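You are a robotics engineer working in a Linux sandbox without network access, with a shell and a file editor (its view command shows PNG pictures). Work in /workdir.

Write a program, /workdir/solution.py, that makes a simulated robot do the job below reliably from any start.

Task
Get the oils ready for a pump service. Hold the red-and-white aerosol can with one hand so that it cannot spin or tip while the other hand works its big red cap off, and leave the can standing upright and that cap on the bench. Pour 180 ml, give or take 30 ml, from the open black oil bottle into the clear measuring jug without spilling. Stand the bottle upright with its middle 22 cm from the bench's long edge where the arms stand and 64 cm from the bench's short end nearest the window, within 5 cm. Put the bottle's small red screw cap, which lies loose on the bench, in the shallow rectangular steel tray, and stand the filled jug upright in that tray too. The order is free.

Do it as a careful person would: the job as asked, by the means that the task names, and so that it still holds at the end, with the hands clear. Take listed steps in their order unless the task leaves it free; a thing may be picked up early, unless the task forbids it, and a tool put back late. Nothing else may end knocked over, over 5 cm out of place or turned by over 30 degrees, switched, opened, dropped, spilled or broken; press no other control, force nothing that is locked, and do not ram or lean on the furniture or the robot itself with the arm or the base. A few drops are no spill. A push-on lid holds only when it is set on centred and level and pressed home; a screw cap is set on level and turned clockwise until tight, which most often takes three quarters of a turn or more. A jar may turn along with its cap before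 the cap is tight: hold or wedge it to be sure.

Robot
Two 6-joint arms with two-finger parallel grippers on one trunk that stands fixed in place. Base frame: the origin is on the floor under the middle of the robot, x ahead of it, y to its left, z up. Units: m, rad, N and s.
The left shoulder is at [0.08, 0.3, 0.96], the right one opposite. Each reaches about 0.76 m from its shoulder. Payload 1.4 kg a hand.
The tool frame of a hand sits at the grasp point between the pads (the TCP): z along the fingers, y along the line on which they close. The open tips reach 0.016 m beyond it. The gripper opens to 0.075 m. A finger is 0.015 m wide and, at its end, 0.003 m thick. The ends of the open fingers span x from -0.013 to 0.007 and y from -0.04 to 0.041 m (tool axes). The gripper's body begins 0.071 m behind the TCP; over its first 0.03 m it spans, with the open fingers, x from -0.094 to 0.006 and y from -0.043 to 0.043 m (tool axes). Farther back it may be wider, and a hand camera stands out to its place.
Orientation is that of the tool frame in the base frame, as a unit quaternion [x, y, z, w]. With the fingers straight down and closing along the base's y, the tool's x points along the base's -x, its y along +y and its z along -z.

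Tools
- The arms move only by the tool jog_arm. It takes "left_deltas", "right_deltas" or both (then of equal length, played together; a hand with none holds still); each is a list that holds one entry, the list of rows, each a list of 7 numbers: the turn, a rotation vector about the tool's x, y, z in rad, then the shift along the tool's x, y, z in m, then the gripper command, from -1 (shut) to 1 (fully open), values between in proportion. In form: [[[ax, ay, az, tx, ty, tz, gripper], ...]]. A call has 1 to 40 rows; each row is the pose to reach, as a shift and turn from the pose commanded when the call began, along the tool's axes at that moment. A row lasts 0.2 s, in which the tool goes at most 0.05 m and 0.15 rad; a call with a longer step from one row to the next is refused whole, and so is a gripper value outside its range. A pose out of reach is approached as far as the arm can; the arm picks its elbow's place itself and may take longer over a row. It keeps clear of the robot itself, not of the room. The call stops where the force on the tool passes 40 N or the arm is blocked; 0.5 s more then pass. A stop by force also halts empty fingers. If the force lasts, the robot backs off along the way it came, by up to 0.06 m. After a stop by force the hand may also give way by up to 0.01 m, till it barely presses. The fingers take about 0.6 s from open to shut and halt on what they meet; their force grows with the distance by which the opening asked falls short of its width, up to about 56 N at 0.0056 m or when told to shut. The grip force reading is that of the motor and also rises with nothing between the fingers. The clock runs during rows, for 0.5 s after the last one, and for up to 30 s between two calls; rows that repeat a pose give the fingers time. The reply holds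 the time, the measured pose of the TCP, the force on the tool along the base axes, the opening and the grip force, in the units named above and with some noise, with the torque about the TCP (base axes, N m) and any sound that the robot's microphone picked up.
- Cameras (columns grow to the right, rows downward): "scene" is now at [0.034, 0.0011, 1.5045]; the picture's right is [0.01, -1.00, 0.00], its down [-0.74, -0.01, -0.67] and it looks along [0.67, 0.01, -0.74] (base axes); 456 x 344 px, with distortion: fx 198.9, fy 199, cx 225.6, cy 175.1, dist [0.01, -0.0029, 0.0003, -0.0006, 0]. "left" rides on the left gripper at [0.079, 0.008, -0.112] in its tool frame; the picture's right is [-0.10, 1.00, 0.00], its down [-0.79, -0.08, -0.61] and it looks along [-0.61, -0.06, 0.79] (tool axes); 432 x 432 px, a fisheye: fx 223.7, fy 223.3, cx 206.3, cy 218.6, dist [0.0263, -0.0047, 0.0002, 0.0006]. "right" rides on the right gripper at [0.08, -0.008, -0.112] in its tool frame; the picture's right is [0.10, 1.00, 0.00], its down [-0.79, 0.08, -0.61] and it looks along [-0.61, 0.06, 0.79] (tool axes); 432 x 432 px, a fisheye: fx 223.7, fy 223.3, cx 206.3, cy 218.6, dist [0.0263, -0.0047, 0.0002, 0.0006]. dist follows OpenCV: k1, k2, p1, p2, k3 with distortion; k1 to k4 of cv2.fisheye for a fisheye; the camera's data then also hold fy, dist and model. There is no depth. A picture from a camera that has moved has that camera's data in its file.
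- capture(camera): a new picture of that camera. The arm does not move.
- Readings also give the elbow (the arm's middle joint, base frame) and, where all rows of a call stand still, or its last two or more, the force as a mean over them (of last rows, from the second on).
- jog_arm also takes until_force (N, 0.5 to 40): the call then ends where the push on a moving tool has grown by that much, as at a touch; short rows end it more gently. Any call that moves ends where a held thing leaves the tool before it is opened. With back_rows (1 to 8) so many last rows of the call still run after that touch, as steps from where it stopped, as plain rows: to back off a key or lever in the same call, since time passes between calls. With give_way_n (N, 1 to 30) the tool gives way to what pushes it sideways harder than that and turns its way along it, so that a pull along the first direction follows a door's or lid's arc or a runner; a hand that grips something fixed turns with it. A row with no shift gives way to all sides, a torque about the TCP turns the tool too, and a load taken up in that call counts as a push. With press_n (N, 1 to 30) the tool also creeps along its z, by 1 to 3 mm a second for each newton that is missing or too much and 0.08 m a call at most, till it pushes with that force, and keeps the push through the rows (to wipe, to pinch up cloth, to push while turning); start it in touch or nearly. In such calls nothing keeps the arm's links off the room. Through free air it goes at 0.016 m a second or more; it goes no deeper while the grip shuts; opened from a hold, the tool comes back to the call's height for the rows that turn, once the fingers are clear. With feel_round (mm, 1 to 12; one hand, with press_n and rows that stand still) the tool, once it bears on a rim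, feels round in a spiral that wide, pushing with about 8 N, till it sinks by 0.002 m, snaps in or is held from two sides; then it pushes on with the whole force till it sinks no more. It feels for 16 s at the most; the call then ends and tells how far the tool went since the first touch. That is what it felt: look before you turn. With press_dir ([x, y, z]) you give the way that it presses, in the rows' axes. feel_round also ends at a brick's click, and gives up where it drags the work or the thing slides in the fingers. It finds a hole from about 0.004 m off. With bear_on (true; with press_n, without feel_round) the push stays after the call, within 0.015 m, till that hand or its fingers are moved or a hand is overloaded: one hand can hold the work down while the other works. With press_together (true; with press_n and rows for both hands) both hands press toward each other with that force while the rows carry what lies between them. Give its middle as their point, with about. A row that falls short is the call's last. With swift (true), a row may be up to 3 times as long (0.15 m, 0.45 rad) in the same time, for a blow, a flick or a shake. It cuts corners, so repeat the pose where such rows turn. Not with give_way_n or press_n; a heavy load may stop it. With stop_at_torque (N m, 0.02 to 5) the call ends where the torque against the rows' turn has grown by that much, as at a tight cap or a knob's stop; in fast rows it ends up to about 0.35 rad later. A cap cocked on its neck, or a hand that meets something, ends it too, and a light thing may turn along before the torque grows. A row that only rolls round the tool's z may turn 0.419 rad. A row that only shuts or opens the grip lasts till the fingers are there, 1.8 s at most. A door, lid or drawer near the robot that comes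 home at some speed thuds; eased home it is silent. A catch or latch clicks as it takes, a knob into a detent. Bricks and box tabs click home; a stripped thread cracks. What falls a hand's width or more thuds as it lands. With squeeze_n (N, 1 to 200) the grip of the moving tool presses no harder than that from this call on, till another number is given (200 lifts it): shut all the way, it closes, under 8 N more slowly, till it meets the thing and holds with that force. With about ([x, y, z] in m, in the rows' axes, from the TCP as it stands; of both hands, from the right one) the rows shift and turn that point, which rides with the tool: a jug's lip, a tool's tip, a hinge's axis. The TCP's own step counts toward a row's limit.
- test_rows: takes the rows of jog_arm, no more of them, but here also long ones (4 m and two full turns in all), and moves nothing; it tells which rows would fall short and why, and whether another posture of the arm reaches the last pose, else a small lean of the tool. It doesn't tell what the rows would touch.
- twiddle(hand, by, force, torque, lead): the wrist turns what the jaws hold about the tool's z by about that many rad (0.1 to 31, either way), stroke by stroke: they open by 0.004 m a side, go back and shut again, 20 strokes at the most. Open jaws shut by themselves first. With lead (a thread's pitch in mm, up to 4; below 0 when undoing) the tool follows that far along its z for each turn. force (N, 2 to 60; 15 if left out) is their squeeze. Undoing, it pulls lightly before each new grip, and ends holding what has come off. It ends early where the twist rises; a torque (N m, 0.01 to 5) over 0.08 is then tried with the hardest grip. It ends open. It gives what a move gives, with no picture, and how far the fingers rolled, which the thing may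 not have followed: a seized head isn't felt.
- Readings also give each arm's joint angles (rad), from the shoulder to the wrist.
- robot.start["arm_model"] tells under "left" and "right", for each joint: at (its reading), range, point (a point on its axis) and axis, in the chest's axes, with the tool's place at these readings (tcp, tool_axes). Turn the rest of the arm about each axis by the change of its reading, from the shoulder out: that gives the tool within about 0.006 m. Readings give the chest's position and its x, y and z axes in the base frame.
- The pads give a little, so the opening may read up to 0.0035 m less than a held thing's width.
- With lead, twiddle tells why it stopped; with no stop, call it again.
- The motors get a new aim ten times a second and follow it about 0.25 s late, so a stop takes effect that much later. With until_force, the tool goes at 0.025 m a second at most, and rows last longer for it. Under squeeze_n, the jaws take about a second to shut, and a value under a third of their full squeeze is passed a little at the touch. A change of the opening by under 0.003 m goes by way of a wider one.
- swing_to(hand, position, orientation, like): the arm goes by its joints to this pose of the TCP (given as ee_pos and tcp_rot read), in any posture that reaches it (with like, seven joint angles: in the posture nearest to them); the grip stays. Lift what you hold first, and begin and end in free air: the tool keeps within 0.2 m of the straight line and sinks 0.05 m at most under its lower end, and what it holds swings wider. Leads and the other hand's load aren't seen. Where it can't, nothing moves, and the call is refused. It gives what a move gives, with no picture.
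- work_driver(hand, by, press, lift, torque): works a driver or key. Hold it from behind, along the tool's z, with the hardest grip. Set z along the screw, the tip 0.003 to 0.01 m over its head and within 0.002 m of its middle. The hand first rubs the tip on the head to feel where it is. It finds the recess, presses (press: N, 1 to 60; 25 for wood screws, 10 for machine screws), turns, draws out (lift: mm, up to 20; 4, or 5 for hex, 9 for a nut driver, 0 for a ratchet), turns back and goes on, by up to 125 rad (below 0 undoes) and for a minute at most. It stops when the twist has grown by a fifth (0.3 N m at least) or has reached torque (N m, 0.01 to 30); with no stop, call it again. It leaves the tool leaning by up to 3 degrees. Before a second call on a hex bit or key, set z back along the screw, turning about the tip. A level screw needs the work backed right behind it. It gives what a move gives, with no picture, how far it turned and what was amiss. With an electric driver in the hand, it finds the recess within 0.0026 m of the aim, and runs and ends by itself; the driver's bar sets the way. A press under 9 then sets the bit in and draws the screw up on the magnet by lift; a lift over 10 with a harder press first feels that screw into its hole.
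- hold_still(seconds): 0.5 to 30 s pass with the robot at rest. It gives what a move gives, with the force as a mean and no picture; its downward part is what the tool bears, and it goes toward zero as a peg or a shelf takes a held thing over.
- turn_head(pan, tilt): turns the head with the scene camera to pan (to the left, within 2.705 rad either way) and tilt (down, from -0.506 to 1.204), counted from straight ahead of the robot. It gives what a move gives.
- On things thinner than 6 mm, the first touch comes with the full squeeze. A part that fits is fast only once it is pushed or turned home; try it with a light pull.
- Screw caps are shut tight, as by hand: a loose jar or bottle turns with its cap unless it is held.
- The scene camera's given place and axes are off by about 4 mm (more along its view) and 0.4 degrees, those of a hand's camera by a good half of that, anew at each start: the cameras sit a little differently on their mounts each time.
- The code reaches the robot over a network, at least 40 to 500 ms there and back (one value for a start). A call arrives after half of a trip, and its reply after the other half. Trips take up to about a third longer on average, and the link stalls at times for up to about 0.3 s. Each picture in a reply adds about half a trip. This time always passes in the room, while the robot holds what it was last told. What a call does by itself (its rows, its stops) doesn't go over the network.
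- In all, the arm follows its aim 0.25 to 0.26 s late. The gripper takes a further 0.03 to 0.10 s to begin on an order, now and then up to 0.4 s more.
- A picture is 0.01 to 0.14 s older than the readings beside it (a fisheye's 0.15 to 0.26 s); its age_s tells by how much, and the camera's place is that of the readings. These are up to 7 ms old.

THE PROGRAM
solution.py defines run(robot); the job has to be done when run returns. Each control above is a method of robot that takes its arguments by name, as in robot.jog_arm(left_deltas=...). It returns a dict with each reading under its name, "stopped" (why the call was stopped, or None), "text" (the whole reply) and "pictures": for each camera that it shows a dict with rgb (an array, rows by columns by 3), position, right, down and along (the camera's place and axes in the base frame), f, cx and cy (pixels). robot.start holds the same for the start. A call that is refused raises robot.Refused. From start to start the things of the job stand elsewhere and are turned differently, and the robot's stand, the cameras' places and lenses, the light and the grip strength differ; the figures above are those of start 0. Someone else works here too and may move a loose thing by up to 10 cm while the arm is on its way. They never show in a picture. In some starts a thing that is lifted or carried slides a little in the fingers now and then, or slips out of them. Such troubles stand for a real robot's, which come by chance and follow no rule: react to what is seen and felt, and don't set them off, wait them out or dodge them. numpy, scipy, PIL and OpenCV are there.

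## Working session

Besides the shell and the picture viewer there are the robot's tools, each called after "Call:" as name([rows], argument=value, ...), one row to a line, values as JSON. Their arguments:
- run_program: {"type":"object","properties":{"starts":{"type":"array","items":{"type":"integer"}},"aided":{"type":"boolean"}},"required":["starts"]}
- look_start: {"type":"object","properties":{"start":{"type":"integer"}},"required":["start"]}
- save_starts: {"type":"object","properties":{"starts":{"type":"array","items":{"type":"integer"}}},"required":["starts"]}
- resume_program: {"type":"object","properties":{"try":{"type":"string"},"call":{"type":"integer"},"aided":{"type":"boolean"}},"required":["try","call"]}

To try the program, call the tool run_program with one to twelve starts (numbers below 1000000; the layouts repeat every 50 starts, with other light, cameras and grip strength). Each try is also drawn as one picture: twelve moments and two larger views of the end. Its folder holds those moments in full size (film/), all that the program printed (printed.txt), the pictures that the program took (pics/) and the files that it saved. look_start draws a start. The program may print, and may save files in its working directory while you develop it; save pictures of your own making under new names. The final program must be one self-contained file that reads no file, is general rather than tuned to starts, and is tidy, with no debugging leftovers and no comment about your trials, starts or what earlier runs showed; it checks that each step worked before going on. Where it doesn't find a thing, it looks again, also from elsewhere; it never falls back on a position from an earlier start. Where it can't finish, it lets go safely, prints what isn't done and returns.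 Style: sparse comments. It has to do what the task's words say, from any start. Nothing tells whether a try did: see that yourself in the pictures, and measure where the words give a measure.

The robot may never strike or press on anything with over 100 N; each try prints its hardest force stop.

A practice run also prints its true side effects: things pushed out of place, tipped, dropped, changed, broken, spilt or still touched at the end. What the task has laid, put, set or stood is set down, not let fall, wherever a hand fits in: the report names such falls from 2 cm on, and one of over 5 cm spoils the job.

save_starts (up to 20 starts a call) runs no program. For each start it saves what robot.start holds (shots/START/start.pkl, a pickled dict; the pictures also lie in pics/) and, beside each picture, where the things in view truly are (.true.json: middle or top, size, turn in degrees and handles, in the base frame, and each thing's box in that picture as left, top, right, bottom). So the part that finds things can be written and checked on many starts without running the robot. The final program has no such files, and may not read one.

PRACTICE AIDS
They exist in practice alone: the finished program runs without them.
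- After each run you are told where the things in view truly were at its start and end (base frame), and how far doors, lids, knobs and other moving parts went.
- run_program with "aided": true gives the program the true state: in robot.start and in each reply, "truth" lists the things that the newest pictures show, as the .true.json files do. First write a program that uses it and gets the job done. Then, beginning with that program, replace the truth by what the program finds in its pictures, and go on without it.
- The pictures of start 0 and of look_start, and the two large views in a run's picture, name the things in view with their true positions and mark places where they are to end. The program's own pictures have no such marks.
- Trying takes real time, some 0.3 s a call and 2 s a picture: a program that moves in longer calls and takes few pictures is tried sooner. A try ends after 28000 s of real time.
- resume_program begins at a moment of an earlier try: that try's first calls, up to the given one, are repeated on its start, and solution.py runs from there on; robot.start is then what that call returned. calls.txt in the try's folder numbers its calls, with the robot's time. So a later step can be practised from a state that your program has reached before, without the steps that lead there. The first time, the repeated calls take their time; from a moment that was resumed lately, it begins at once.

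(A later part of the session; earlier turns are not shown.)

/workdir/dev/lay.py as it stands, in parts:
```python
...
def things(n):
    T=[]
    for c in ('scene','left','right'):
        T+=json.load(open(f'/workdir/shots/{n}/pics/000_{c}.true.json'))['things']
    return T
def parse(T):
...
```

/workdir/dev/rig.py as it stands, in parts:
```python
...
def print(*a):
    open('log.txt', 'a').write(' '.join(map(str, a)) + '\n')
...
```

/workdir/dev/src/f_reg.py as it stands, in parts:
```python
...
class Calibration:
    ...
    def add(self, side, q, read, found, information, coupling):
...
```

```bash
cd /workdir && export OMP_NUM_THREADS=1 OPENBLAS_NUM_THREADS=1; cat dev/lay.py; cat > /tmp/l.py <<'E'
import sys; sys.path.insert(0,'/workdir/dev')
from lay import things
import numpy as np
for n in range(40):
    T=things(n); d={}
    for t in T:
        if t['name'].startswith('front'): d['edge']=t['top'][0]-.125; d['goal']=(t['top'][0]+.095,t['top'][1]-.09)
        if 'centre' in t and 'size' in t:
            k={'motor oil bottle': 'bot', 'measuring jug': 'jug', 'penetrating oil can': 'can', 'steel parts tray': 'tray'}.get(t['name'])
            if t['name']=='lid' and t['size'][0]<.05: k='cap'
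            if k: d[k]=t['centre'][:2]
    print(n,'e%.2f'%d['edge'],*['%s(%.2f %5.2f)'%(k,*d[k]) for k in ('can','bot','jug','tray','cap','goal')])
E
python /tmp/l.py
```

```text
import json,numpy as np
def things(n):
    T=[]
    for c in ('scene','left','right'):
        T+=json.load(open(f'/workdir/shots/{n}/pics/000_{c}.true.json'))['things']
    return T
def parse(T):
    L={}
    for t in T:
        k=t['name']
        if k.startswith('front'): L['edge']=t['top'][0]-.125; L['end']=t['top'][1]-.73
        if 'centre' not in t or 'size' not in t: continue
        k={'motor oil bottle':'bottle','measuring jug':'jug','penetrating oil can':'can','steel parts tray':'tray','stripped engine':'engine','24 mm spanner':'spanner'}.get(k,k)
        if k=='lid': k='big' if t['size'][0]>.05 else 'small'
        c=np.array(t['centre']); y=np.radians(t['yaw'])
        if k=='jug': c=c-.012*np.array([np.cos(y),np.sin(y),0])
        L[k]=np.r_[c[:2],y]; L[k+'_z']=c[2]; L[k+'_tilt']=t.get('tilt',0)
    return L
if __name__=='__main__':
    import cv2
    W=np.full((5*330,8*240,3),255,'u1')
    for n in range(40):
        L=parse(things(n))
        print(n,'edge %.2f'%L['edge'],*[f"{k[:3]} {L[k][0]:.2f} {L[k][1]:.2f} {np.degrees(L[k][2]):4.0f} |" for k in ('can','bottle','jug','small','tray') if k in L])
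    print(set(t['name'] for n in range(40) for t in things(n)))
    print([t for t in things(0) if 'engine' in t['name']][0])
0 e0.39 can(0.53 -0.37) bot(0.48 -0.17) jug(0.61  0.08) tray(0.52  0.32) cap(0.50 -0.03) goal(0.61 -0.18)
1 e0.34 can(0.42 -0.12) bot(0.64 -0.09) jug(0.47  0.16) tray(0.48  0.34) cap(0.45  0.02) goal(0.56 -0.13)
2 e0.34 can(0.47 -0.22) bot(0.57 -0.05) jug(0.59  0.11) tray(0.42  0.23) cap(0.45  0.02) goal(0.56 -0.13)
3 e0.34 can(0.48 -0.27) bot(0.51 -0.13) jug(0.52  0.07) tray(0.43  0.28) cap(0.45 -0.03) goal(0.56 -0.18)
4 e0.39 can(0.58 -0.26) bot(0.60 -0.11) jug(0.50  0.03) tray(0.47  0.22) cap(0.50 -0.08) goal(0.61 -0.23)
5 e0.34 can(0.49 -0.30) bot(0.59 -0.13) jug(0.50  0.09) tray(0.45  0.30) cap(0.45 -0.03) goal(0.56 -0.18)
6 e0.39 can(0.42 -0.17) bot(0.67 -0.16) jug(0.49  0.11) tray(0.49  0.30) cap(0.50 -0.03) goal(0.61 -0.18)
7 e0.34 can(0.42 -0.19) bot(0.60 -0.13) jug(0.54  0.06) tray(0.46  0.28) cap(0.45 -0.08) goal(0.56 -0.23)
8 e0.34 can(0.43 -0.21) bot(0.57 -0.17) jug(0.52  0.01) tray(0.46  0.23) cap(0.45 -0.08) goal(0.56 -0.23)
9 e0.34 can(0.53 -0.29) bot(0.40 -0.08) jug(0.58  0.11) tray(0.50  0.43) cap(0.45  0.02) goal(0.56 -0.13)
10 e0.34 can(0.51 -0.21) bot(0.62 -0.15) jug(0.56  0.08) tray(0.53  0.28) cap(0.45 -0.03) goal(0.56 -0.18)
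11 e0.39 can(0.46 -0.37) bot(0.52 -0.20) jug(0.65  0.05) tray(0.48  0.30) cap(0.50 -0.08) goal(0.61 -0.23)
12 e0.29 can(0.33 -0.29) bot(0.43 -0.29) jug(0.40  0.07) tray(0.40  0.31) cap(0.40 -0.08) goal(0.51 -0.23)
13 e0.34 can(0.53 -0.23) bot(0.40 -0.09) jug(0.52  0.17) tray(0.47  0.40) cap(0.45  0.02) goal(0.56 -0.13)
14 e0.34 can(0.40 -0.24) bot(0.60  0.00) jug(0.42  0.15) tray(0.59  0.34) cap(0.45  0.02) goal(0.56 -0.13)
15 e0.34 can(0.41 -0.20) bot(0.58 -0.07) jug(0.58  0.11) tray(0.42  0.35) cap(0.45  0.02) goal(0.56 -0.13)
16 e0.39 can(0.43 -0.18) bot(0.48 -0.05) jug(0.57  0.12) tray(0.52  0.40) cap(0.50  0.02) goal(0.61 -0.13)
17 e0.34 can(0.41 -0.26) bot(0.55 -0.17) jug(0.60  0.02) tray(0.47  0.27) cap(0.45 -0.08) goal(0.56 -0.23)
18 e0.34 can(0.37 -0.22) bot(0.48 -0.17) jug(0.57  0.08) tray(0.49  0.36) cap(0.45 -0.03) goal(0.56 -0.18)
19 e0.34 can(0.48 -0.23) bot(0.59 -0.08) jug(0.59  0.10) tray(0.50  0.29) cap(0.45 -0.03) goal(0.56 -0.18)
20 e0.39 can(0.47 -0.26) bot(0.55 -0.07) jug(0.56  0.12) tray(0.57  0.29) cap(0.50  0.02) goal(0.61 -0.13)
21 e0.29 can(0.41 -0.13) bot(0.59 -0.10) jug(0.49  0.07) tray(0.41  0.27) cap(0.40 -0.03) goal(0.51 -0.18)
22 e0.34 can(0.38 -0.14) bot(0.62 -0.16) jug(0.51  0.14) tray(0.47  0.36) cap(0.45 -0.03) goal(0.56 -0.18)
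23 e0.34 can(0.59 -0.25) bot(0.39 -0.18) jug(0.59  0.07) tray(0.44  0.27) cap(0.45 -0.08) goal(0.56 -0.23)
24 e0.34 can(0.46 -0.37) bot(0.51 -0.10) jug(0.41  0.09) tray(0.57  0.27) cap(0.45 -0.03) goal(0.56 -0.18)
25 e0.34 can(0.45 -0.25) bot(0.41 -0.09) jug(0.52  0.12) tray(0.43  0.32) cap(0.45  0.02) goal(0.56 -0.13)
26 e0.39 can(0.49 -0.34) bot(0.51 -0.17) jug(0.57  0.12) tray(0.49  0.36) cap(0.50  0.02) goal(0.61 -0.13)
27 e0.39 can(0.57 -0.23) bot(0.47 -0.09) jug(0.57  0.12) tray(0.61  0.30) cap(0.50  0.02) goal(0.61 -0.13)
28 e0.39 can(0.51 -0.26) bot(0.62 -0.10) jug(0.57  0.07) tray(0.48  0.30) cap(0.50 -0.03) goal(0.61 -0.18)
29 e0.34 can(0.48 -0.42) bot(0.46 -0.24) jug(0.45  0.02) tray(0.49  0.21) cap(0.45 -0.08) goal(0.56 -0.23)
30 e0.29 can(0.36 -0.16) bot(0.55 -0.10) jug(0.50  0.09) tray(0.40  0.36) cap(0.40 -0.03) goal(0.51 -0.18)
31 e0.34 can(0.48 -0.27) bot(0.66 -0.10) jug(0.47  0.09) tray(0.52  0.38) cap(0.45 -0.03) goal(0.56 -0.18)
32 e0.44 can(0.53 -0.32) bot(0.66 -0.03) jug(0.64  0.12) tray(0.58  0.29) cap(0.55 -0.03) goal(0.66 -0.18)
33 e0.39 can(0.56 -0.24) bot(0.66 -0.14) jug(0.59  0.09) tray(0.52  0.30) cap(0.50 -0.03) goal(0.61 -0.18)
34 e0.39 can(0.53 -0.29) bot(0.65 -0.07) jug(0.46  0.14) tray(0.48  0.36) cap(0.50  0.02) goal(0.61 -0.13)
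35 e0.34 can(0.43 -0.28) bot(0.61 -0.09) jug(0.48  0.13) tray(0.58  0.32) cap(0.45  0.02) goal(0.56 -0.13)
36 e0.44 can(0.53 -0.29) bot(0.59 -0.12) jug(0.66  0.08) tray(0.53  0.35) cap(0.55 -0.03) goal(0.66 -0.18)
37 e0.34 can(0.46 -0.42) bot(0.49 -0.19) jug(0.52  0.01) tray(0.46  0.22) cap(0.45 -0.08) goal(0.56 -0.23)
38 e0.34 can(0.49 -0.36) bot(0.48 -0.13) jug(0.55  0.05) tray(0.47  0.27) cap(0.45 -0.03) goal(0.56 -0.18)
39 e0.34 can(0.40 -0.15) bot(0.53 -0.13) jug(0.53  0.07) tray(0.45  0.30) cap(0.45 -0.03) goal(0.56 -0.18)
```

```bash
cd /workdir && awk '/== uncap/{f=1} f{print} /TROUBLE/{if(f){c++; if(c>=1) exit}}' runs/030_start59/log.txt | cut -c1-190 | tail -50
```

```text
   ~ r settle.wait 244.3 [531.7 -292.5 883.5] e [1.3 -1.0 2.5 -0.4 -0.9 0.2] F (-1.9 -0.4 2.1) w 0.075  
   ~ r jaws.wait 246.1 [532.1 -292.8 883.8] e [0.8 -0.7 2.2 -0.3 -0.9 0.2] F (-2.5 -1.3 2.3) w 0.0653  
closed can 0.0653
   ~ r lift.slide 248.2 [531.1 -292.6 888.5] e [1.0 -1.5 5.3 -0.5 -1.7 0.2] F (1.9 -1.5 -5.5) w 0.0653  
   ~ r lift.slide 249.6 [530.1 -294.1 908.2] e [2.0 -0.0 5.6 -0.6 -1.5 0.5] F (0.1 0.8 -5.6) w 0.0653  
   ~ r settle.wait 250.8 [532.4 -293.9 912.2] e [-0.3 -0.2 1.6 -0.4 -0.8 0.1] F (-0.3 0.7 -5.5) w 0.0653  
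view 30 right lift.reseat (can [-5.3 1.4 -4.7] tilt 0)
spot can [0.5 -1.1 0.6 0.0 -0.1] 0.21/0.60 [211.7 211.3 23.1 -19.7 -15.8]
meet 0.01913 [300.0 -140.0 1030.0] 0.45
   ~ r travel.follow 257.4 [305.7 -97.8 1123.0] e [-2.1 -2.3 -1.5 -0.8 0.4 -0.4] F (-2 -0.7 -6.7) w 0.0651  
   ~ r settle.wait 258.6 [303.7 -100.6 1121.9] e [-0.0 0.5 -0.4 0.3 -0.1 -0.1] F (-0.7 -1.4 -7.1) w 0.0651  
view 31 right check_hold.reseat (can [-1.3 -0.4 -4.3] tilt 23)
spot can [1.2 2.9 -1.5 -0.1 -0.1] 0.21/0.60 [202.0 197.4 19.8 -21.0 -24.9]
   ~ l travel.follow 267 [318.9 16.1 1124.9] e [-1.6 0.3 2.5 -0.2 -0.1 -0.1] F (-1.4 2 -0.2) w 0.0747  
   ~ l settle.wait 268.2 [318.5 16.1 1125.0] e [-1.2 0.4 2.4 -0.1 -0.2 -0.0] F (-0.4 -0.1 0.9) w 0.0747  
   ~ l settle.wait 269.4 [318.5 15.4 1125.9] e [-1.3 1.0 1.5 0.1 -0.2 -0.0] F (2.8 1 0.9) w 0.0747  
   ~ l settle.wait 270.5 [316.1 16.1 1126.6] e [1.2 0.3 0.8 -0.1 -0.3 0.1] F (0.7 0.3 -0.6) w 0.0747  
   ~ l pull_cap.wait 271.5 [316.1 16.1 1126.6] e [1.2 0.3 0.8 -0.1 -0.3 0.1] F (0.5 -1 -0.7) w 0.0747  
view 32 left pull_cap.sight_cap (can [-0.1 -2.5 -1.4] tilt 23)
cap seen [1.1 -13.8 10.2] 0.32/0.65
   ~ l pull_cap.slide 274.1 [308.7 -26.3 1161.0] e [6.0 -2.9 -3.2 0.0 0.1 0.1] F (-2.1 2.9 -3.3) w 0.0747  
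   ~ l settle.wait 275.3 [314.4 -29.7 1157.5] e [0.3 0.6 0.3 -0.1 -0.1 0.1] F (-2.7 1.3 -2.7) w 0.0747  
   ~ l pull_cap.wait 276.3 [314.4 -29.7 1157.6] e [0.3 0.6 0.2 -0.2 -0.0 0.2] F (-3.1 2 -3.3) w 0.0747  
view 33 left pull_cap.sight_cap (can [-0.2 -2.5 -1.6] tilt 23)
cap seen [2.3 -11.3 8.7] 0.29/0.65
   ~ l pull_cap.slide 278.7 [312.4 -68.5 1177.6] e [-1.4 0.1 -1.3 0.2 0.5 0.1] F (-4.1 3.8 -3.9) w 0.0747  
view 34 left uncap.pull_cap (can [-0.3 -2.6 -1.7] tilt 23)
   ~ l jaws.wait 280.9 [312.1 -68.5 1177.9] e [-1.1 0.1 -1.6 0.1 -0.1 0.2] F (-1.9 2.1 -0.7) w 0.0649  
closed big cap 0.0649
   ~ l pull_cap.slide 283 [314.1 -56.4 1202.5] e [-1.5 1.1 0.8 -0.2 -0.1 -0.3] F (-2 -1 -1.1) w 0.0649  pop
HEARD pop
   ~ r pull_cap.slide 284.8 [302.6 -111.2 1105.4] e [-0.1 1.5 -3.7 0.3 0.5 -0.2] F (2.8 0.7 -0.6) w 0.0651  
   ~ l pull_cap.slide 287 [315.7 -43.5 1230.3] e [-1.6 1.3 -0.1 -0.0 -0.1 -0.1] F (-5.2 1.3 -6.4) w 0.0649  
view 35 left uncap.pull_cap (big cap [-5.8 -3.0 -8.9] tilt 23) (open can [-1.1 -1.7 -2.3] tilt 23)
   ~ l pull_cap.slide 289.3 [325.1 38.9 1194.8] e [-1.4 -0.8 -4.2 0.1 0.3 -0.0] F (0 -1.2 -0.4) w 0.0649  
   ~ l travel.follow 294.5 [261.3 327.0 1152.5] e [-54.7 261.1 -32.7 5.4 17.6 73.8] F (0.7 -2.1 -1) w 0.0649  
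   ~ l travel.follow 299.5 [204.8 588.3 1115.3] e [1.8 -0.2 4.5 0.6 -0.6 -0.4] F (-2.3 -1.4 -3) w 0.0649  
place open can 0.04 [535.3 -291.7 780.0]
   ~ r travel.follow 304.7 [534.2 -296.1 1072.5] e [-3.8 0.2 -21.2 1.0 4.0 -0.1] F (-0.5 -0.5 -0.2) w 0 stopped in row 18 (right hand): the held thing left the tool; the commanded pose is no
STOP stopped in row 18 (right hand): the held thing left the tool; the commanded pose is now the measured one clock: 304.7
left_ee_pos: [0.2082, 0.5859, 1.1131]
left_tcp_rot: [-0.472, 0.784, 0.206, 0.346]
left_force: [-0.5, 0.7, 0.4]
left_wrist_torque: [0.01, 0.03, -0.03]
left_grip_width: 0.0649
left_grasp_force: 57.8
left_joint angles: [-1.1, -0.304, 0.0, 1.724, 0.892, 1.555, -0.009]
left_elbow: [0.0351, 0
HEARD thud
TROUBLE the right arm was stopped: stopped in row 18 (right hand): the held thing left the tool; the commanded pose is now the measured one (attempt uncap put_can_back place <genexpr> hover 
```

```bash
cd /workdir && export OMP_NUM_THREADS=1 OPENBLAS_NUM_THREADS=1; ls runs/030_start23 | head -20; cat runs/030_start23/printed.txt; grep -n -E "STOP|HEARD|TROUBLE|SHORT|^==" runs/030_start23/log.txt | cut -c1-220; cat > /tmp/l.py <<'E'
import sys; sys.path.insert(0,'/workdir/dev')
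from lay import things,parse
import numpy as np
for n in range(0,40,3):
    L=parse(things(n)); print(n,L['edge'].__round__(2),L['end'].__round__(2),L.get('spanner',np.zeros(3)).round(2),L.get('engine',np.zeros(3)).round(2))
print(set(t['name'] for n in range(40) for t in things(n)))
E
python /tmp/l.py
```

```text
calls.txt
film
film.png
log.pkl
log.txt
pics
printed.txt
solution.py
Not done: taking the cap off the can.
Not seen standing in its place at the end: the can.
The jug holds about 176 ml.
94:== stow_cap
170:== uncap
233:HEARD pop
235:STOP stopped in row 5 (right hand): the held thing left the tool; the commanded pose is now the measured one clock: 283.8
244:HEARD thud
245:TROUBLE the right arm was stopped: stopped in row 5 (right hand): the held thing left the tool; the commanded pose is now the measured one (attempt uncap pull_cap slide play jog heed)
247:HEARD thud
258:== fill_jug
655:== stand_bottle
704:SHORT out of reach, approached as far as the arm can: row 1 (row 1: the arm can't take that pose from this posture; short by 0.0 m and 0.052 rad)
706:TROUBLE the right arm was stopped: its aim is out of reach (attempt stand_bottle place set_down let_go jaws wait play jog heed)
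709:HEARD thud
714:== stow_jug
763:STOP stopped in row 9 (left hand): the held thing left the tool; the commanded pose is now the measured one clock: 765.7
772:TROUBLE the left arm was stopped: stopped in row 9 (left hand): the held thing left the tool; the commanded pose is now the measured one (attempt stow_jug stow place <genexpr> hover travel follow play jog heed)
779:== uncap
789:TROUBLE the can is not where it was seen (attempt uncap pick)
793:== stow_jug
906:== uncap
907:TROUBLE the can is not where it was seen (attempt uncap pick)
911:== uncap
912:TROUBLE the can is not where it was seen (attempt uncap pick)
915:== uncap
916:TROUBLE the can is not where it was seen (attempt uncap pick)
919:== uncap
920:TROUBLE the can is not where it was seen (attempt uncap pick)
0 0.39 -0.82 [ 0.68 -0.42 -1.54] [ 0.65  0.65 -1.57]
3 0.34 -0.82 [ 0.63 -0.42 -1.54] [ 0.6   0.65 -1.57]
6 0.39 -0.82 [ 0.68 -0.42 -1.54] [ 0.65  0.65 -1.57]
9 0.34 -0.77 [ 0.63 -0.37 -1.54] [ 0.6   0.7  -1.57]
12 0.29 -0.87 [ 0.58 -0.47 -1.54] [ 0.55  0.6  -1.57]
15 0.34 -0.77 [ 0.63 -0.37 -1.54] [ 0.6   0.7  -1.57]
18 0.34 -0.82 [ 0.63 -0.42 -1.54] [ 0.6   0.65 -1.57]
21 0.29 -0.82 [ 0.58 -0.42 -1.54] [ 0.55  0.65 -1.57]
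24 0.34 -0.82 [ 0.63 -0.42 -1.54] [ 0.6   0.65 -1.57]
27 0.39 -0.77 [ 0.68 -0.37 -1.54] [0. 0. 0.]
30 0.29 -0.82 [ 0.58 -0.42 -1.54] [ 0.55  0.65 -1.57]
33 0.39 -0.82 [ 0.68 -0.42 -1.54] [ 0.65  0.65 -1.57]
36 0.44 -0.82 [0. 0. 0.] [0. 0. 0.]
39 0.34 -0.82 [ 0.63 -0.42 -1.54] [ 0.6   0.65 -1.57]
{'long T-spanner', 'motor oil bottle', 'front strip of the bench', 'loose clutch', 'short T-spanner', 'penetrating oil can', 'clutch drum', '10 mm spanner', 'green screwdriver', 'choke lever', 'stripped engine', '24 mm spanner', 'lid', 'measuring jug', 'small screwdriver', 'primer bulb', '4.5 mm T-handle hex key', 'clutch rotor', 'steel parts tray'}
```

```bash
cd /workdir && cat dev/src/f_see.py dev/src/a_geo.py
```

```text
# ---------------------------------------------------------------- recognising things by their outlines

def logs(view):
    return np.moveaxis(np.log(view.rgb + 8), -1, 0)


def redness(view):
    r, g, b = logs(view)
    return np.clip((r - g - 0.6 * np.abs(g - b) - 0.15) / 0.6, 0, 1)


def darkness(view):
    return np.clip((5.2 - np.log(view.rgb.max(-1) + 8)) / 1.3, 0, 1)


def brightness(view):
    return np.log(view.rgb.mean(-1) + 8)


def against_clutter(view, image, floor, share):
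    """The fine detail of an image, and a scale that grows where there is much of it."""
    detail = image - masked_blur(image, view.free, 4)
    return detail, np.sqrt(floor ** 2 + share * blur(detail ** 2, 5))


def sheen(view):
    return np.divide(*against_clutter(view, brightness(view), 0.04, 4))


def pinkness(view):
    r, g, b = logs(view)
    return np.divide(*against_clutter(view, r - g - 0.5 * (g - b), 0.015, 2))


def greenness(view):
    """The green tint that is left once the picture's colour cast is taken out."""
    r, g, b = logs(view)
    green, terms = g - (r + b) / 2, np.stack([np.ones_like(g), r - b, (r - b) ** 2, g], -1)
    use = lit = (view.free > 0) & (g > 4) & (g < 5.4)
    for _ in range(3):
        tint = np.clip(green - terms @ np.linalg.lstsq(terms[use], green[use], rcond=None)[0], -0.06, 0.06)
        use = lit & (np.abs(tint) < 0.03)
    return tint / against_clutter(view, blur(tint, 1), 0.01, 3)[1]


def oiliness(view):
    r, g, b = logs(view)
    amber = 0.3 * r + 0.7 * g - b
    return np.clip((amber - np.median(amber[view.free > 0]) - 0.04) / 0.25, 0, 1)


@dataclass
class Cue:
    """Short pieces of line on a thing along which a channel of the picture steps (an outline) or stands out (a stripe)."""
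    channel: object
    contrast: float
    weight: float
    points: np.ndarray
    steps: np.ndarray
    breadth: np.ndarray
    faces: np.ndarray = None
    either_way: bool = False


def pieces(starts, edges, step=0.012):
    counts = np.ceil(np.linalg.norm(edges, axis=1) / step).astype(int)
    k = np.repeat(np.arange(len(edges)), counts)
    part = np.concatenate([np.arange(n) + 0.5 for n in counts])
    steps = edges[k] / counts[k, None]
    return k, starts[k] + part[:, None] * steps, steps


def outline(channel, contrast, weight, sections, breadth=1e-6, joined=()):
    """The outline of a solid made of stacked sections: its edges between a face toward the eye and one away.

    Where an end (0 the lower, -1 the upper) is joined to more of the thing, only its near side shows.
    """
    rings = np.array([section(*s) for s in sections])
    along, up = np.roll(rings, -1, 1) - rings, np.diff(rings, axis=0)
    sides = np.cross(along[:-1] + along[1:], up + np.roll(up, -1, 1))
    sides /= np.linalg.norm(sides, axis=-1, keepdims=True)
    faces = np.concatenate([0 * sides[:1] - UP, sides, 0 * sides[:1] + UP])
    outward = (faces[:-1] + faces[1:]) / 2
    for end in joined:
        outward[end], faces[end] = faces[end], 0
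    starts, edges, outward, one, other = (np.concatenate(parts).reshape(-1, 3) for parts in (
        (rings, rings[:-1]), (along, up), (outward, sides), (faces[:-1], sides), (faces[1:], np.roll(sides, 1, 1))))
    k, points, steps = pieces(starts, edges)
    return Cue(channel, contrast, weight, points, steps, breadth * outward[k], np.array([one[k], other[k]]))


def stripe(channel, contrast, weight, curves, outward=0., upward=0.):
    curves = np.asarray(curves)
    _, points, steps = pieces(curves[:, :-1].reshape(-1, 3), np.diff(curves, axis=1).reshape(-1, 3))
    return Cue(channel, contrast, weight, points, steps, outward * heading(bearing(points)) + upward * UP)


def loop(*shape):
    ring = section(*shape)
    return [np.vstack([ring, ring[:1]])]


def round_sections(*radii_and_heights):
    return [(0, 0, r, z) for r, z in radii_and_heights]


def cap_cue(weight, foot, joined=()):
    return outline(redness, 1, weight, round_sections((0.0325, foot), (0.0325, foot + 0.042), (0.029, foot + BIG_CAP_H)), joined=joined)


def band_cue(weight):
    return outline(redness, 1, weight, round_sections((CAN_R, 0.004), (CAN_R, 0.016)), joined=(0, -1))


JUG_MARKS = stripe(pinkness, 0.8, 0.7, [(JUG_INNER + JUG_TAPER * z) * heading(np.linspace(-1.65, -1.35, 5)) + z * UP
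                                        for z in (0.038, 0.068, 0.096, 0.122)], upward=0.002)
TRAY_WALL, TRAY_RIM = (loop(TRAY_X - 0.007, TRAY_Y - 0.007, 0.008, z) for z in (0.011, TRAY_H))
FAR_TRAY = [stripe(sheen, -0.8, 0.6, TRAY_WALL, upward=0.009), stripe(sheen, 0.6, 0.15, TRAY_RIM),
            outline(sheen, 0.6, 0.25, [(TRAY_X - 0.012, TRAY_Y - 0.012, 0.008, z) for z in (0.002, 0.003)])]
JUG_HANDLE = stripe(greenness, 0.7, 0.3, [[(0.093, 0, 0.04), (0.091, 0, 0.125)]], outward=0.004)
CUES = {
    'can': [cap_cue(0.65, BIG_CAP_FOOT, [0]), band_cue(0.35)],
    'open can': [band_cue(0.6),
                 replace(outline(brightness, 0.3, 0.4, round_sections((CAN_R, 0.02), (CAN_R, 0.128), (0.028, 0.14), (0.016, 0.149))), either_way=True)],
    'big cap': [cap_cue(1, 0)],
    'small cap': [outline(redness, 1, 1, round_sections((0.0196, 0), (0.0196, 0.0195), (0.018, 0.022)))],
    'bottle': [outline(darkness, 0.7, 1, [(0.037, 0.006, 0.019, 0), (0.0393, 0.008, 0.019, 0.006), (0.0393, 0.008, 0.019, 0.1525), (0.027, 0.005, 0.019, 0.167),
                                          (0.0075, 0.002, 0.019, 0.186), (0, 0, 0.0165, 0.198), (0, 0, 0.0165, 0.2115)])],
    'jug': [stripe(sheen, 0.6, 0.35, loop(0, 0, 0.044, 0.003, 40), outward=0.004),
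            outline(greenness, 0.7, 0.26, round_sections((0.049, 0), (0.06, JUG_H))),
            stripe(sheen, 0.5, 0.14, loop(0, 0, 0.058, JUG_H, 48)),
            stripe(brightness, 0.06, 0.15, loop(0, 0, 0.044, 0.003, 40), outward=0.004),
            outline(sheen, -0.5, 0.1, round_sections((0.045, 0.01), (0.055, 0.14)))],
    'tray': [stripe(brightness, -0.25, 0.7, TRAY_WALL, upward=0.009), stripe(brightness, 0.2, 0.3, TRAY_RIM)],
}


def cues_of(thing):
    if thing.oil < 0.004:
        return CUES[thing.kind]
    oil = round_sections((JUG_INNER, JUG_FLOOR), (JUG_INNER + JUG_TAPER * thing.oil, JUG_FLOOR + thing.oil))
    return [outline(oiliness, 0.6, 0.7, oil, 0.001)] + [replace(cue, weight=0.75 * cue.weight) for cue in CUES['jug'][1:3]]


YAWS = {'bottle': AZIMUTHS[:24:4], 'tray': AZIMUTHS[:24:2]}
JUG_TURNS = np.arange(96) * np.pi / 48
PITCH = {'can': 0.01, 'open can': 0.008, 'big cap': 0.01, 'small cap': 0.008, 'bottle': 0.014, 'jug': 0.004, 'tray': 0.008}


@dataclass
class Find:
    thing: Thing
    score: float
    share: float

    @property
    def quality(self):
        return self.score / max(self.share, 0.4)


class Sight:
    """A view with the parts left out that other things may cover."""

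    def __init__(self, view, covers=()):
        self.view, self.free, self.maps = view, view.without(covers), {}

    def cues(self, thing):
        return FAR_TRAY if thing.kind == 'tray' and not self.view.fisheye else cues_of(thing)

    def channel(self, function, sigma):
        if (function, sigma) not in self.maps:
            image = masked_blur(function(self.view).astype(np.float32), self.free, sigma)
            self.maps[function, sigma] = np.where(self.free > 0, image, np.nan)
        return self.maps[function, sigma]

    def evidence(self, cue, frames, spread):
        """For each frame, the share of the cue that is borne out, and the share that is in view."""
        view, local = self.view, (np.linalg.inv(frames) @ self.view.T).astype(np.float32)
        eyes = local[:, :3, 3]
        chosen = np.ones((len(frames), len(cue.points)), bool)
        if cue.faces is not None:
            chosen = np.not_equal(*(eyes @ face.T > (face * cue.points).sum(1) for face in cue.faces))
        i, k = np.nonzero(chosen)
        ray = cue.points.astype(np.float32)[k] - eyes[i]
        across = np.cross(cue.steps.astype(np.float32)[k], ray)
        size, distance = np.sqrt(dot(across, across)) + 1e-12, np.sqrt(dot(ray, ray))
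        pixels = max(1., round(2 * spread * view.f[0] / np.linalg.norm(eyes, axis=1).mean()) / 2)
        lean = dot(across, cue.breadth.astype(np.float32)[k]) / size
        reach = np.abs(lean) + distance * (pixels * (1 if cue.faces is not None else 2) / view.f[0])
        across *= (np.copysign(reach, lean) / size)[:, None]
        ray, across = (np.einsum('nj,nji->ni', v, local[i, :3, :3]) for v in (ray, across))
        image = self.channel(cue.channel, 0.7 * pixels)
        inner, outer = (sample(image, view.lens(ray + sign * across)) for sign in (-1, 1))
        response = inner - outer if cue.faces is not None else sample(image, view.lens(ray)) - (inner + outer) / 2
        response = np.abs(response) if cue.either_way else response
        length, seen = size / distance ** 2, np.isfinite(response)
        total = np.bincount(i, length, len(frames)) + 1e-9
        return np.array([np.bincount(i[seen], share, len(frames)) / total for share in (length[seen] * np.tanh(response[seen] / cue.contrast), length[seen])])

    def match(self, cues, frames, spread):
        """How well things at these frames fit the picture, and how much of them is in view."""
        parts = np.array_split(frames, 1 + len(frames) // 1500)
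        return np.hstack([sum(cue.weight * self.evidence(cue, part, spread) for cue in cues) for part in parts])

    def refine(self, thing, spread=0.004, lift=0.):
        """The best fit near a thing's place. With lift, the error that the camera's place may have, it is drawn to that place."""
        cues, start = self.cues(thing), np.r_[thing.at, thing.yaw]
        pull = 0.004 / np.square(lift * np.array([1.2, 1.2, 1, 7])) if lift else np.zeros(4)

        def merit(x, sharp):
            return self.match(cues, standing(x), sharp)[0] - np.square(x - start) @ pull

        x = climb(merit, start, [spread, spread, lift, 25 * spread * (thing.kind in YAWS)], spread)
        return Find(replace(thing, at=x[:3], yaw=x[3]), *self.match(cues, standing(x[None]), 0.001)[:, 0])

    def search(self, thing, places, count=3):
        """The best fits of a thing among places on the bench, best first."""
        yaws, spread, finds = YAWS.get(thing.kind, [thing.yaw]), 0.6 * PITCH[thing.kind], []
        trials = np.c_[np.repeat(places, len(yaws), 0), np.tile(yaws, len(places))]
        score = self.match(self.cues(thing)[:3 if thing.kind == 'jug' else 1], standing(trials), spread)[0]
        for _ in range(count):
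            x = trials[score.argmax()]
            score[np.linalg.norm(trials[:, :3] - x[:3], axis=1) < 0.025] = -1
            finds.append(self.refine(replace(thing, at=x[:3], yaw=x[3]), spread))
        return sorted(finds, key=lambda find: -find.score)

    def jug_turn(self, at):
        """How well the jug's marks and handle fit each of the turns it may have."""
        frames = pose(at, turn(2, JUG_TURNS))
        marks = [self.match([JUG_MARKS], moved(frames, lift * UP), 0.002)[0] for lift in np.linspace(-0.006, 0.006, 9)]
        score = np.max(marks, 0) + self.match([JUG_HANDLE], frames, 0.002)[0]
        return score - np.median(score)


def climb(merit, start, sigma, spread):
    """Cross-entropy search, which sharpens the pictures as it closes in."""
    rng, x, scatter = np.random.default_rng(0), np.array(start, float), np.diag(np.square(sigma))
    for sharp in np.geomspace(spread, 0.0007, 8).tolist() + [0.0007] * 3:
        trials = rng.multivariate_normal(x, scatter, 100)
        best = trials[np.argsort(-merit(trials, sharp))[:12]]
        scatter, x = 0.25 * scatter + 0.75 * (best - x).T @ (best - x) / 12, best.mean(0)
    return x


def standing(x):
    return pose(x[..., :3], turn(2, x[..., 3]))


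def border(view, lines, inward):
    """How much brighter the picture is just inside each line than just outside it."""
    grey = blur(brightness(view), 0.5)
    inner, outer = (sample(grey, view.project(lines + sign * inward)) for sign in (1, -1))
    seen = view.inside(lines + inward) & view.inside(lines - inward)
    return np.array([np.median(step[ok]) if ok.sum() > 10 else 0. for step, ok in zip(inner - outer, seen)])


def first_border(places, steps, least):
    strong = np.flatnonzero(steps > least)
    if not len(strong):
        raise Trouble("the bench's edges were not found")
    weights = np.maximum(steps - 0.5 * steps[strong[0]:strong[0] + 20].max(), 0) * (np.abs(np.arange(len(steps)) - strong[0]) < 25)
    return places @ weights / weights.sum()


def bench_edge(view):
    """The x of the bench's long edge next to the robot."""
    xs = np.arange(0.6, 0.2, -0.001)
    return first_border(xs, border(view, grid(xs, np.arange(-0.6, 0.3, 0.01), [BENCH_Z]).reshape(len(xs), -1, 3), np.array([0.004, 0, 0])), 0.25)


def bench_end(view, edge):
    """The y of the bench's short end on the right, where the window is."""
    ys = np.arange(-0.55, -1.05, -0.001)
    lines = grid(ys, edge + np.arange(0.02, 0.5, 0.01), [BENCH_Z]).reshape(len(ys), -1, 3)[..., [1, 0, 2]]
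    return first_border(ys, border(view, lines, np.array([0, 0.006, 0])), 0.1)
"""Uncaps the aerosol can, pours 180 ml of oil, and puts the bottle, its cap and the jug in their places."""
import itertools
from collections import Counter
from dataclasses import dataclass, replace

import cv2
import numpy as np
from scipy.spatial import cKDTree
from scipy.spatial.transform import Rotation

BENCH_Z = 0.78
UP = np.array([0., 0., 1.])
SIDES = ('left', 'right')


class Trouble(Exception):
    """A step did not work and may be tried again."""


class Cramped(Trouble):
    """No way was found with the clearance asked for."""


# ---------------------------------------------------------------- geometry

def rot(v):
    v = np.asarray(v, float)
    return Rotation.from_rotvec(v.reshape(-1, 3)).as_matrix().reshape(v.shape + (3,))


def rotvec(R):
    return Rotation.from_matrix(R.reshape(-1, 3, 3)).as_rotvec().reshape(R.shape[:-1])


def turn(axis, angle):
    return rot(np.multiply.outer(angle, np.eye(3)[axis]))


def dot(a, b):
    return np.einsum('...i,...i', a, b)


def heading(angle):
    return np.stack([np.cos(angle), np.sin(angle), np.zeros_like(angle)], -1)


def bearing(v):
    return np.arctan2(v[..., 1], v[..., 0])


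def wrap(angle, period=2 * np.pi):
    return (angle + period / 2) % period - period / 2


def apart(a, b):
    return np.hypot(*(np.asarray(a)[:2] - np.asarray(b)[:2]))


def grid(*axes):
    return np.stack(np.meshgrid(*axes, indexing='ij'), -1).reshape(-1, len(axes))


def aimed(azimuth, dip, roll=0.):
    """Tool axes for fingers that point along an azimuth and dip below the horizontal."""
    return turn(2, azimuth) @ turn(1, np.pi / 2 + np.asarray(dip)) @ turn(2, roll)


def pose(p, R):
    p, R = np.asarray(p, float), np.asarray(R)
    T = np.zeros(np.broadcast_shapes(p.shape[:-1], R.shape[:-2]) + (4, 4))
    T[..., :3, :3], T[..., :3, 3], T[..., 3, 3] = R, p, 1
    return T


def moved(T, shift):
    return pose(T[..., :3, 3] + shift, T[..., :3, :3])


def apply(T, points):
    return points @ np.swapaxes(T[..., :3, :3], -1, -2) + T[..., None, :3, 3]


def offset(a, b):
    """Shift and turn from pose a to pose b, in base axes."""
    return np.concatenate([b[..., :3, 3] - a[..., :3, 3], rotvec(b[..., :3, :3] @ np.swapaxes(a[..., :3, :3], -1, -2))], -1)


def nudged(T, d):
    return pose(T[..., :3, 3] + d[..., :3], rot(d[..., 3:]) @ T[..., :3, :3])


def line(a, b, step=0.02, swing=0.07):
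    d = offset(a, b)
    n = int(max(np.linalg.norm(d[:3]) / step, np.linalg.norm(d[3:]) / swing)) + 1
    return nudged(a, np.outer(np.arange(1, n + 1) / n, d))


def lines(*poses):
    return np.concatenate([poses[0][None]] + [line(a, b) for a, b in zip(poses, poses[1:])])
```

```bash
cd /workdir && export OMP_NUM_THREADS=1 OPENBLAS_NUM_THREADS=1; sed -n '225,257p;690,778p' runs/030_start23/log.txt | grep -v -E "^(left_|right_)" | cut -c1-200; cat > /tmp/l.py <<'E'
import sys; sys.path.insert(0,'/workdir/dev')
from lay import things,parse
import numpy as np
T=things(0); L=parse(T); s=set()
for t in T:
    if t['name'] in s: continue
    s.add(t['name']); p=t.get('centre',t.get('top',t.get('middle'))); print(t['name'],p and np.round(np.array(p)-[L['edge'],L['end'],.78],3),t.get('size'),t.get('yaw'))
E
python /tmp/l.py
```

```text
cap seen [7.8 -15.9 -8.3] 0.31/0.65
   ~ l pull_cap.slide 272.7 [409.2 65.1 1055.4] e [2.5 -1.5 -0.6 -0.1 0.2 0.0] F (-1.5 2.4 -0.5) w 0.0747  
view 33 left uncap.pull_cap (can [2.6 -4.4 -6.1] tilt 9)
   ~ l jaws.wait 275 [410.3 65.2 1056.0] e [1.4 -1.7 -1.1 -0.2 0.3 -0.1] F (-4.4 1.1 0.1) w 0.0644  
closed big cap 0.0644
   ~ l pull_cap.slide 277.3 [404.7 70.4 1067.3] e [5.5 -2.8 17.3 -2.0 -2.1 -0.1] F (-6.2 -0.6 -6.9) w 0.0644  
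   ~ r pull_cap.slide 279.1 [404.2 56.3 1019.4] e [11.7 -8.8 -26.0 -3.2 -2.7 -1.9] F (0.3 3.8 3.2) w 0.0645  
   ~ l pull_cap.slide 281.3 [410.1 76.0 1107.0] e [-1.4 -4.2 7.2 -1.7 -0.7 -0.4] F (1.1 -0.4 -1.2) w 0.0643  pop
HEARD pop
   ~ r pull_cap.slide 283.8 [414.6 50.7 988.5] e [2.3 -6.2 -16.8 -3.0 1.5 -1.1] F (0.1 0.2 0.9) w 0.0001 stopped in row 5 (right hand): the held thing left the tool; the commanded pose is now the meas
STOP stopped in row 5 (right hand): the held thing left the tool; the commanded pose is now the measured one clock: 283.8
HEARD thud
TROUBLE the right arm was stopped: stopped in row 5 (right hand): the held thing left the tool; the commanded pose is now the measured one (attempt uncap pull_cap slide play jog heed)
   ~ l jaws.wait 285.6 [409.5 76.4 1106.6] e [-0.8 -4.6 7.7 -1.7 -1.0 -0.4] F (-2.1 0.5 -1.8) w 0.0751  thud
HEARD thud
   ~ l let_go.slide 288.1 [379.5 159.7 1097.9] e [0.1 -3.8 3.3 -1.7 -0.5 -0.6] F (2.5 -1.2 2.3) w 0.0751  
   ~ lS recover.let_go 289.2 [376.9 157.9 1103.2] e [2.8 -2.0 -2.1 -0.7 0.2 -0.3] F (0.8 -0.4 0.6) w 0.0751  
   ~ r jaws.wait 291.2 [414.0 50.3 988.0] e [0.6 0.3 0.5 0.0 -0.1 -0.1] F (-0.5 -0.3 0.2) w 0.0751  
   ~ r let_go.slide 293.9 [480.0 -35.6 997.3] e [-31.9 -7.4 2.0 -3.2 11.3 0.3] F (-12.7 4.7 -2.7) w 0.0751  
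   ~ rS recover.let_go 294.9 [480.2 -35.1 997.5] e [-32.1 -7.9 1.9 -3.1 11.6 0.1] F (0.2 2.2 0.2) w 0.0751  
   ~ l travel.follow 302.1 [205.9 588.0 1118.2] e [0.8 0.1 1.6 -0.1 -0.1 -0.2] F (-1.6 -1.2 -2.3) w 0.0751  
   ~ lS attempt.recover 303.1 [205.8 588.0 1118.4] e [0.9 0.1 1.4 -0.1 -0.0 -0.3] F (-1 -1.6 -2.8) w 0.0751  
   ~ r travel.follow 311.5 [478.0 -217.3 1072.0] e [-271.3 -370.9 47.8 -7.0 14.1 -117.2] F (3.6 -0.5 0.9) w 0.0751  
   ~ r travel.follow 319.5 [207.9 -588.4 1115.8] e [-1.3 0.3 4.0 -0.6 -0.2 -0.1] F (1.2 3.1 -2.3) w 0.0751  
   ~ rS attempt.recover 320.6 [207.7 -588.7 1115.6] e [-1.0 0.5 4.2 -0.6 -0.2 -0.1] F (0.6 3.2 -1.1) w 0.0751  
view 104 right hover.review (bottle [0.3 13.9 -5.9] tilt 2)
view 105 scene hover.review (bottle [0.3 13.9 -5.9] tilt 2)
   far 0.13/1.00<-13 144 48>
   can 0.13/1.00<-13 144 48> shift [-29.3 38.7 0.0] trust 0
   small cap 0.63/1.00<9 -7 1> shift [3.8 -0.0 0.0] trust 0
   tray 0.64/0.91<8 -7 0 0d> shift [2.1 0.9 0.0] trust 0
   jug 0.55/0.65<5 -9 1 0d> shift [-0.5 -0.9 0.0] trust 0
review can:missing
   ~ r set_down.slide 698.3 [543.1 -225.9 889.9] e [-0.1 -0.4 -4.3 0.0 -0.5 -0.1] F (0.2 0.9 -0.1) w 0.057  
   ~ r settle.wait 699.6 [543.4 -226.7 884.6] e [-0.5 0.3 1.0 0.0 0.1 -0.2] F (0.2 0.7 0.5) w 0.057  
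   ~ r set_down.slide 701.2 [547.5 -225.4 877.8] e [-4.6 -0.9 -7.2 -0.3 1.5 -0.1] F (-0.9 1.8 3) w 0.057  
   ~ r set_down.wait 702.8 [547.5 -225.6 876.5] e [-4.5 -0.8 -5.9 -0.4 1.7 -0.1] F (-1.3 -1.3 4.6) w 0.057  
view 106 right place.set_down (bottle [0.7 14.2 -2.8] tilt 1)
   ~ r jaws.wait 705 [547.4 -224.5 877.8] e [-4.4 -1.8 -7.2 -0.2 1.9 -0.2] F (0 0.6 0.6) w 0.0748  
SHORT out of reach, approached as far as the arm can: row 1 (row 1: the arm can't take that pose from this posture; short by 0.0 m and 0.052 rad)
right joints allow a turn about the tool's z of: [1.396, -2. [409.3 551.3 2001.7 -383.0 967.1 535.5]
TROUBLE the right arm was stopped: its aim is out of reach (attempt stand_bottle place set_down let_go jaws wait play jog heed)
   ~ r let_go.slide 707.6 [462.5 -166.1 855.7] e [5.4 2.2 19.7 -0.5 0.2 -0.3] F (2.4 0 -1.4) w 0.0748  
   ~ rS recover.let_go 708.8 [463.8 -165.6 870.4] e [4.1 1.8 5.0 0.4 -0.7 -0.2] F (1.2 -1.6 -2.9) w 0.0748  thud
HEARD thud
   ~ lS attempt.recover 709.8 [205.2 587.0 1122.8] e [1.5 1.2 -3.0 -0.2 0.2 -0.1] F (-0.4 -0.5 -1.6) w 0.0751  
   ~ r travel.follow 715.9 [459.0 -370.2 1061.1] e [-252.3 -217.9 58.7 10.0 2.6 -14.5] F (-0.3 0.4 -2.8) w 0.0748  
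   ~ r travel.follow 721.9 [208.1 -586.8 1123.5] e [-1.4 -1.3 -3.7 0.7 0.2 -0.2] F (1.5 1.1 -2.2) w 0.0748  
   ~ rS attempt.recover 722.9 [206.9 -586.9 1123.0] e [-0.2 -1.2 -3.2 0.4 0.3 -0.2] F (0.8 0.3 -2.7) w 0.0748  
== stow_jug
overlook 0 0.27 0.95
   ~ l travel.follow 728.5 [412.8 266.9 940.0] e [-1.0 -1.9 1.1 -0.2 -0.3 -0.2] F (-0.8 -0.5 1.8) w 0.0751  
   ~ l overlook.wait 729.6 [412.8 266.9 939.9] e [-1.0 -1.8 1.2 -0.1 -0.3 -0.0] F (-1.2 0.8 1.7) w 0.0751  
view 107 left seen.review
   match 0.2896
register [0.1 1.8 -0.4 -0.2 -0.3 -0.2]
   far 0.05/0.91<183 171 783>
   can 0.02/1.00<307 48 783> shift [65.5 12.8 0.0] trust 0.5
   small cap 0.58/1.00<7 -7 1> shift [2.0 -0.2 0.0] trust 0.5
   tray 0.55/0.99<5 -8 0 -0d> shift [-1.5 0.4 0.0] trust 1
   jug 0.43/0.85<5 -10 1 0d> shift [-0.1 -1.7 0.0] trust 0.5
review can:missing
grip jug 0.03707 (left 189)
overlook -0.466 0.27 0.8
   ~ l travel.follow 737.5 [531.1 82.5 995.2] e [1.5 -0.7 -0.0 0.0 -0.4 0.1] F (3.6 -1 1.3) w 0.04  
   ~ l overlook.wait 738.5 [531.0 82.4 995.0] e [1.6 -0.6 0.2 -0.1 -0.4 0.1] F (-2.6 1.2 -0.7) w 0.04  
view 108 left pick.review
   match 0.3534
register [-0.8 -2.3 -0.7 0.4 -0.1 0.0]
   bottle 0.62/0.92<5 -11 1 0d> shift [11.2 6.6 0.0] trust 0.5
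   jug 0.51/0.97<6 -8 1 0d> shift [0.7 1.0 0.0] trust 1
view 109 scene pick.review
   far 0.13/1.00<212 74 783>
   can 0.13/1.00<212 74 783> shift [-29.2 38.5 0.0] trust 0
   small cap 0.63/1.00<9 -7 1> shift [2.8 -0.1 0.0] trust 0
   tray 0.61/0.76<9 -8 0 -0d> shift [4.6 -0.5 0.0] trust 0
review can:missing
grip jug 0.03707 (left 189)
   ~ l travel.follow 744.9 [605.4 110.4 971.8] e [0.5 -0.2 0.2 -0.1 -0.0 0.4] F (2.9 -1.7 2.1) w 0.04  
   ~ l reach.wait 745.9 [605.6 110.6 971.8] e [0.4 -0.5 0.2 -0.0 0.0 0.3] F (2.5 -2.1 2.2) w 0.04  
view 110 left reach.confirm
   jug 0.47/0.75<9 -8 1 0d> shift [2.7 -0.3 0.0] trust 1
   ~ l reach.slide 747.9 [611.5 108.5 971.0] e [0.7 0.0 1.0 -0.2 -0.2 -0.3] F (-10.1 3.1 -3.5) w 0.04  
   ~ l reach.slide 749.8 [612.3 109.3 937.8] e [-0.1 -0.8 -1.6 0.1 0.0 0.0] F (-1.2 0 2.3) w 0.04  
   ~ l settle.wait 751.1 [612.7 108.6 936.0] e [-0.4 -0.1 0.3 0.1 0.1 0.0] F (0 -0.5 2.3) w 0.04  
   ~ l reach.wait 752.1 [612.7 108.6 935.8] e [-0.4 -0.1 0.5 0.1 0.0 0.0] F (0 -0.5 2.7) w 0.04  
view 111 left reach.confirm
   jug 0.48/0.85<9 -9 1 -3d> shift [0.2 -1.0 0.0] trust 1
   ~ l reach.slide 754.6 [609.3 107.6 907.6] e [-0.4 1.3 -0.6 -0.0 0.2 0.0] F (4.7 -2.1 1.2) w 0.04  
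   ~ l jaws.wait 756.6 [609.1 108.1 906.0] e [-0.2 0.7 1.0 -0.4 0.4 0.1] F (-2.6 0.3 1.1) w 0.0069  
closed jug 0.0069
   ~ l lift.slide 758.6 [605.3 111.2 909.9] e [4.5 -2.6 5.7 -1.0 -1.5 -0.2] F (7.6 -3.3 -2.6) w 0.0069  
   ~ l lift.slide 760 [605.1 109.6 923.6] e [4.7 -1.0 11.9 -1.2 -1.9 -0.1] F (-0.9 1 -6) w 0.0069  
   ~ l settle.wait 761.3 [608.4 108.6 936.7] e [1.4 -0.1 -1.1 -0.1 -0.4 0.1] F (0.1 -0.2 -5.3) w 0.0069  
view 112 left lift.reseat (jug [-7.0 8.6 -0.7] tilt 2)
spot jug [0.9 -0.1 0.5 -16.6 7.0] 0.68/1.18 [676.3 676.2 675.3]
place jug 0.01717 [465.4 254.6 782.0]
   ~ l travel.follow 765.7 [616.6 103.9 1025.4] e [-101.5 178.9 -78.4 4.9 2.5 -40.9] F (-2 0.8 -1.4) w 0.0001 stopped in row 9 (left hand): the held thing left the tool; the commanded pose is now the 
STOP stopped in row 9 (left hand): the held thing left the tool; the commanded pose is now the measured one clock: 765.7
TROUBLE the left arm was stopped: stopped in row 9 (left hand): the held thing left the tool; the commanded pose is now the measured one (attempt stow_jug stow place <genexpr> hover travel follow play
   ~ l jaws.wait 767.5 [616.4 103.6 1025.4] e [0.2 0.3 0.0 0.1 -0.0 -0.1] F (-0.7 -0.2 0.2) w 0.0401  
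   ~ l let_go.slide 769.5 [612.2 107.8 1090.2] e [-0.4 -1.0 -0.0 0.3 0.6 -0.2] F (-1.2 -0.1 0.4) w 0.0401  
   ~ lS recover.let_go 770.5 [611.5 107.4 1089.2] e [0.3 -0.6 1.0 0.1 0.2 -0.2] F (-4.8 1.8 -2.6) w 0.0401  
   ~ l travel.follow 778.2 [206.4 588.0 1120.9] e [0.2 0.2 -1.1 -0.3 0.3 0.1] F (1.7 1.8 2.6) w 0.0401  
   ~ lS attempt.recover 779.2 [206.7 588.0 1120.8] e [-0.0 0.2 -1.0 -0.3 0.2 -0.0] F (1.2 1.2 2.3) w 0.0401  
   ~ rS attempt.recover 780.2 [205.9 -587.3 1124.1] e [0.7 -0.8 -4.3 0.5 0.3 0.0] F (1.5 -1.2 0.8) w 0.0748  
penetrating oil can [0.141 0.45  0.081] [0.066, 0.066, 0.162] 138.0
motor oil bottle [0.091 0.65  0.111] [0.117, 0.058, 0.223] 24.0
measuring jug [0.218 0.9   0.072] [0.173, 0.12, 0.145] 90.0
front strip of the bench [0.125 0.73  0.   ] [1.0, 0.22] -90.0
lid [0.11  0.79  0.011] [0.04, 0.04, 0.022] -90.0
steel parts tray [0.127 1.136 0.011] [0.19, 0.136, 0.022] -131.0
short T-spanner [0.354 1.28  0.006] [0.153, 0.124, 0.017] 18.0
clutch rotor [0.235 1.445 0.06 ] None None
24 mm spanner [0.29  0.398 0.007] [0.294, 0.055, 0.014] -88.0
stripped engine [0.261 1.467 0.064] [0.214, 0.219, 0.128] -90.0
primer bulb [0.205 1.508 0.093] None None
```

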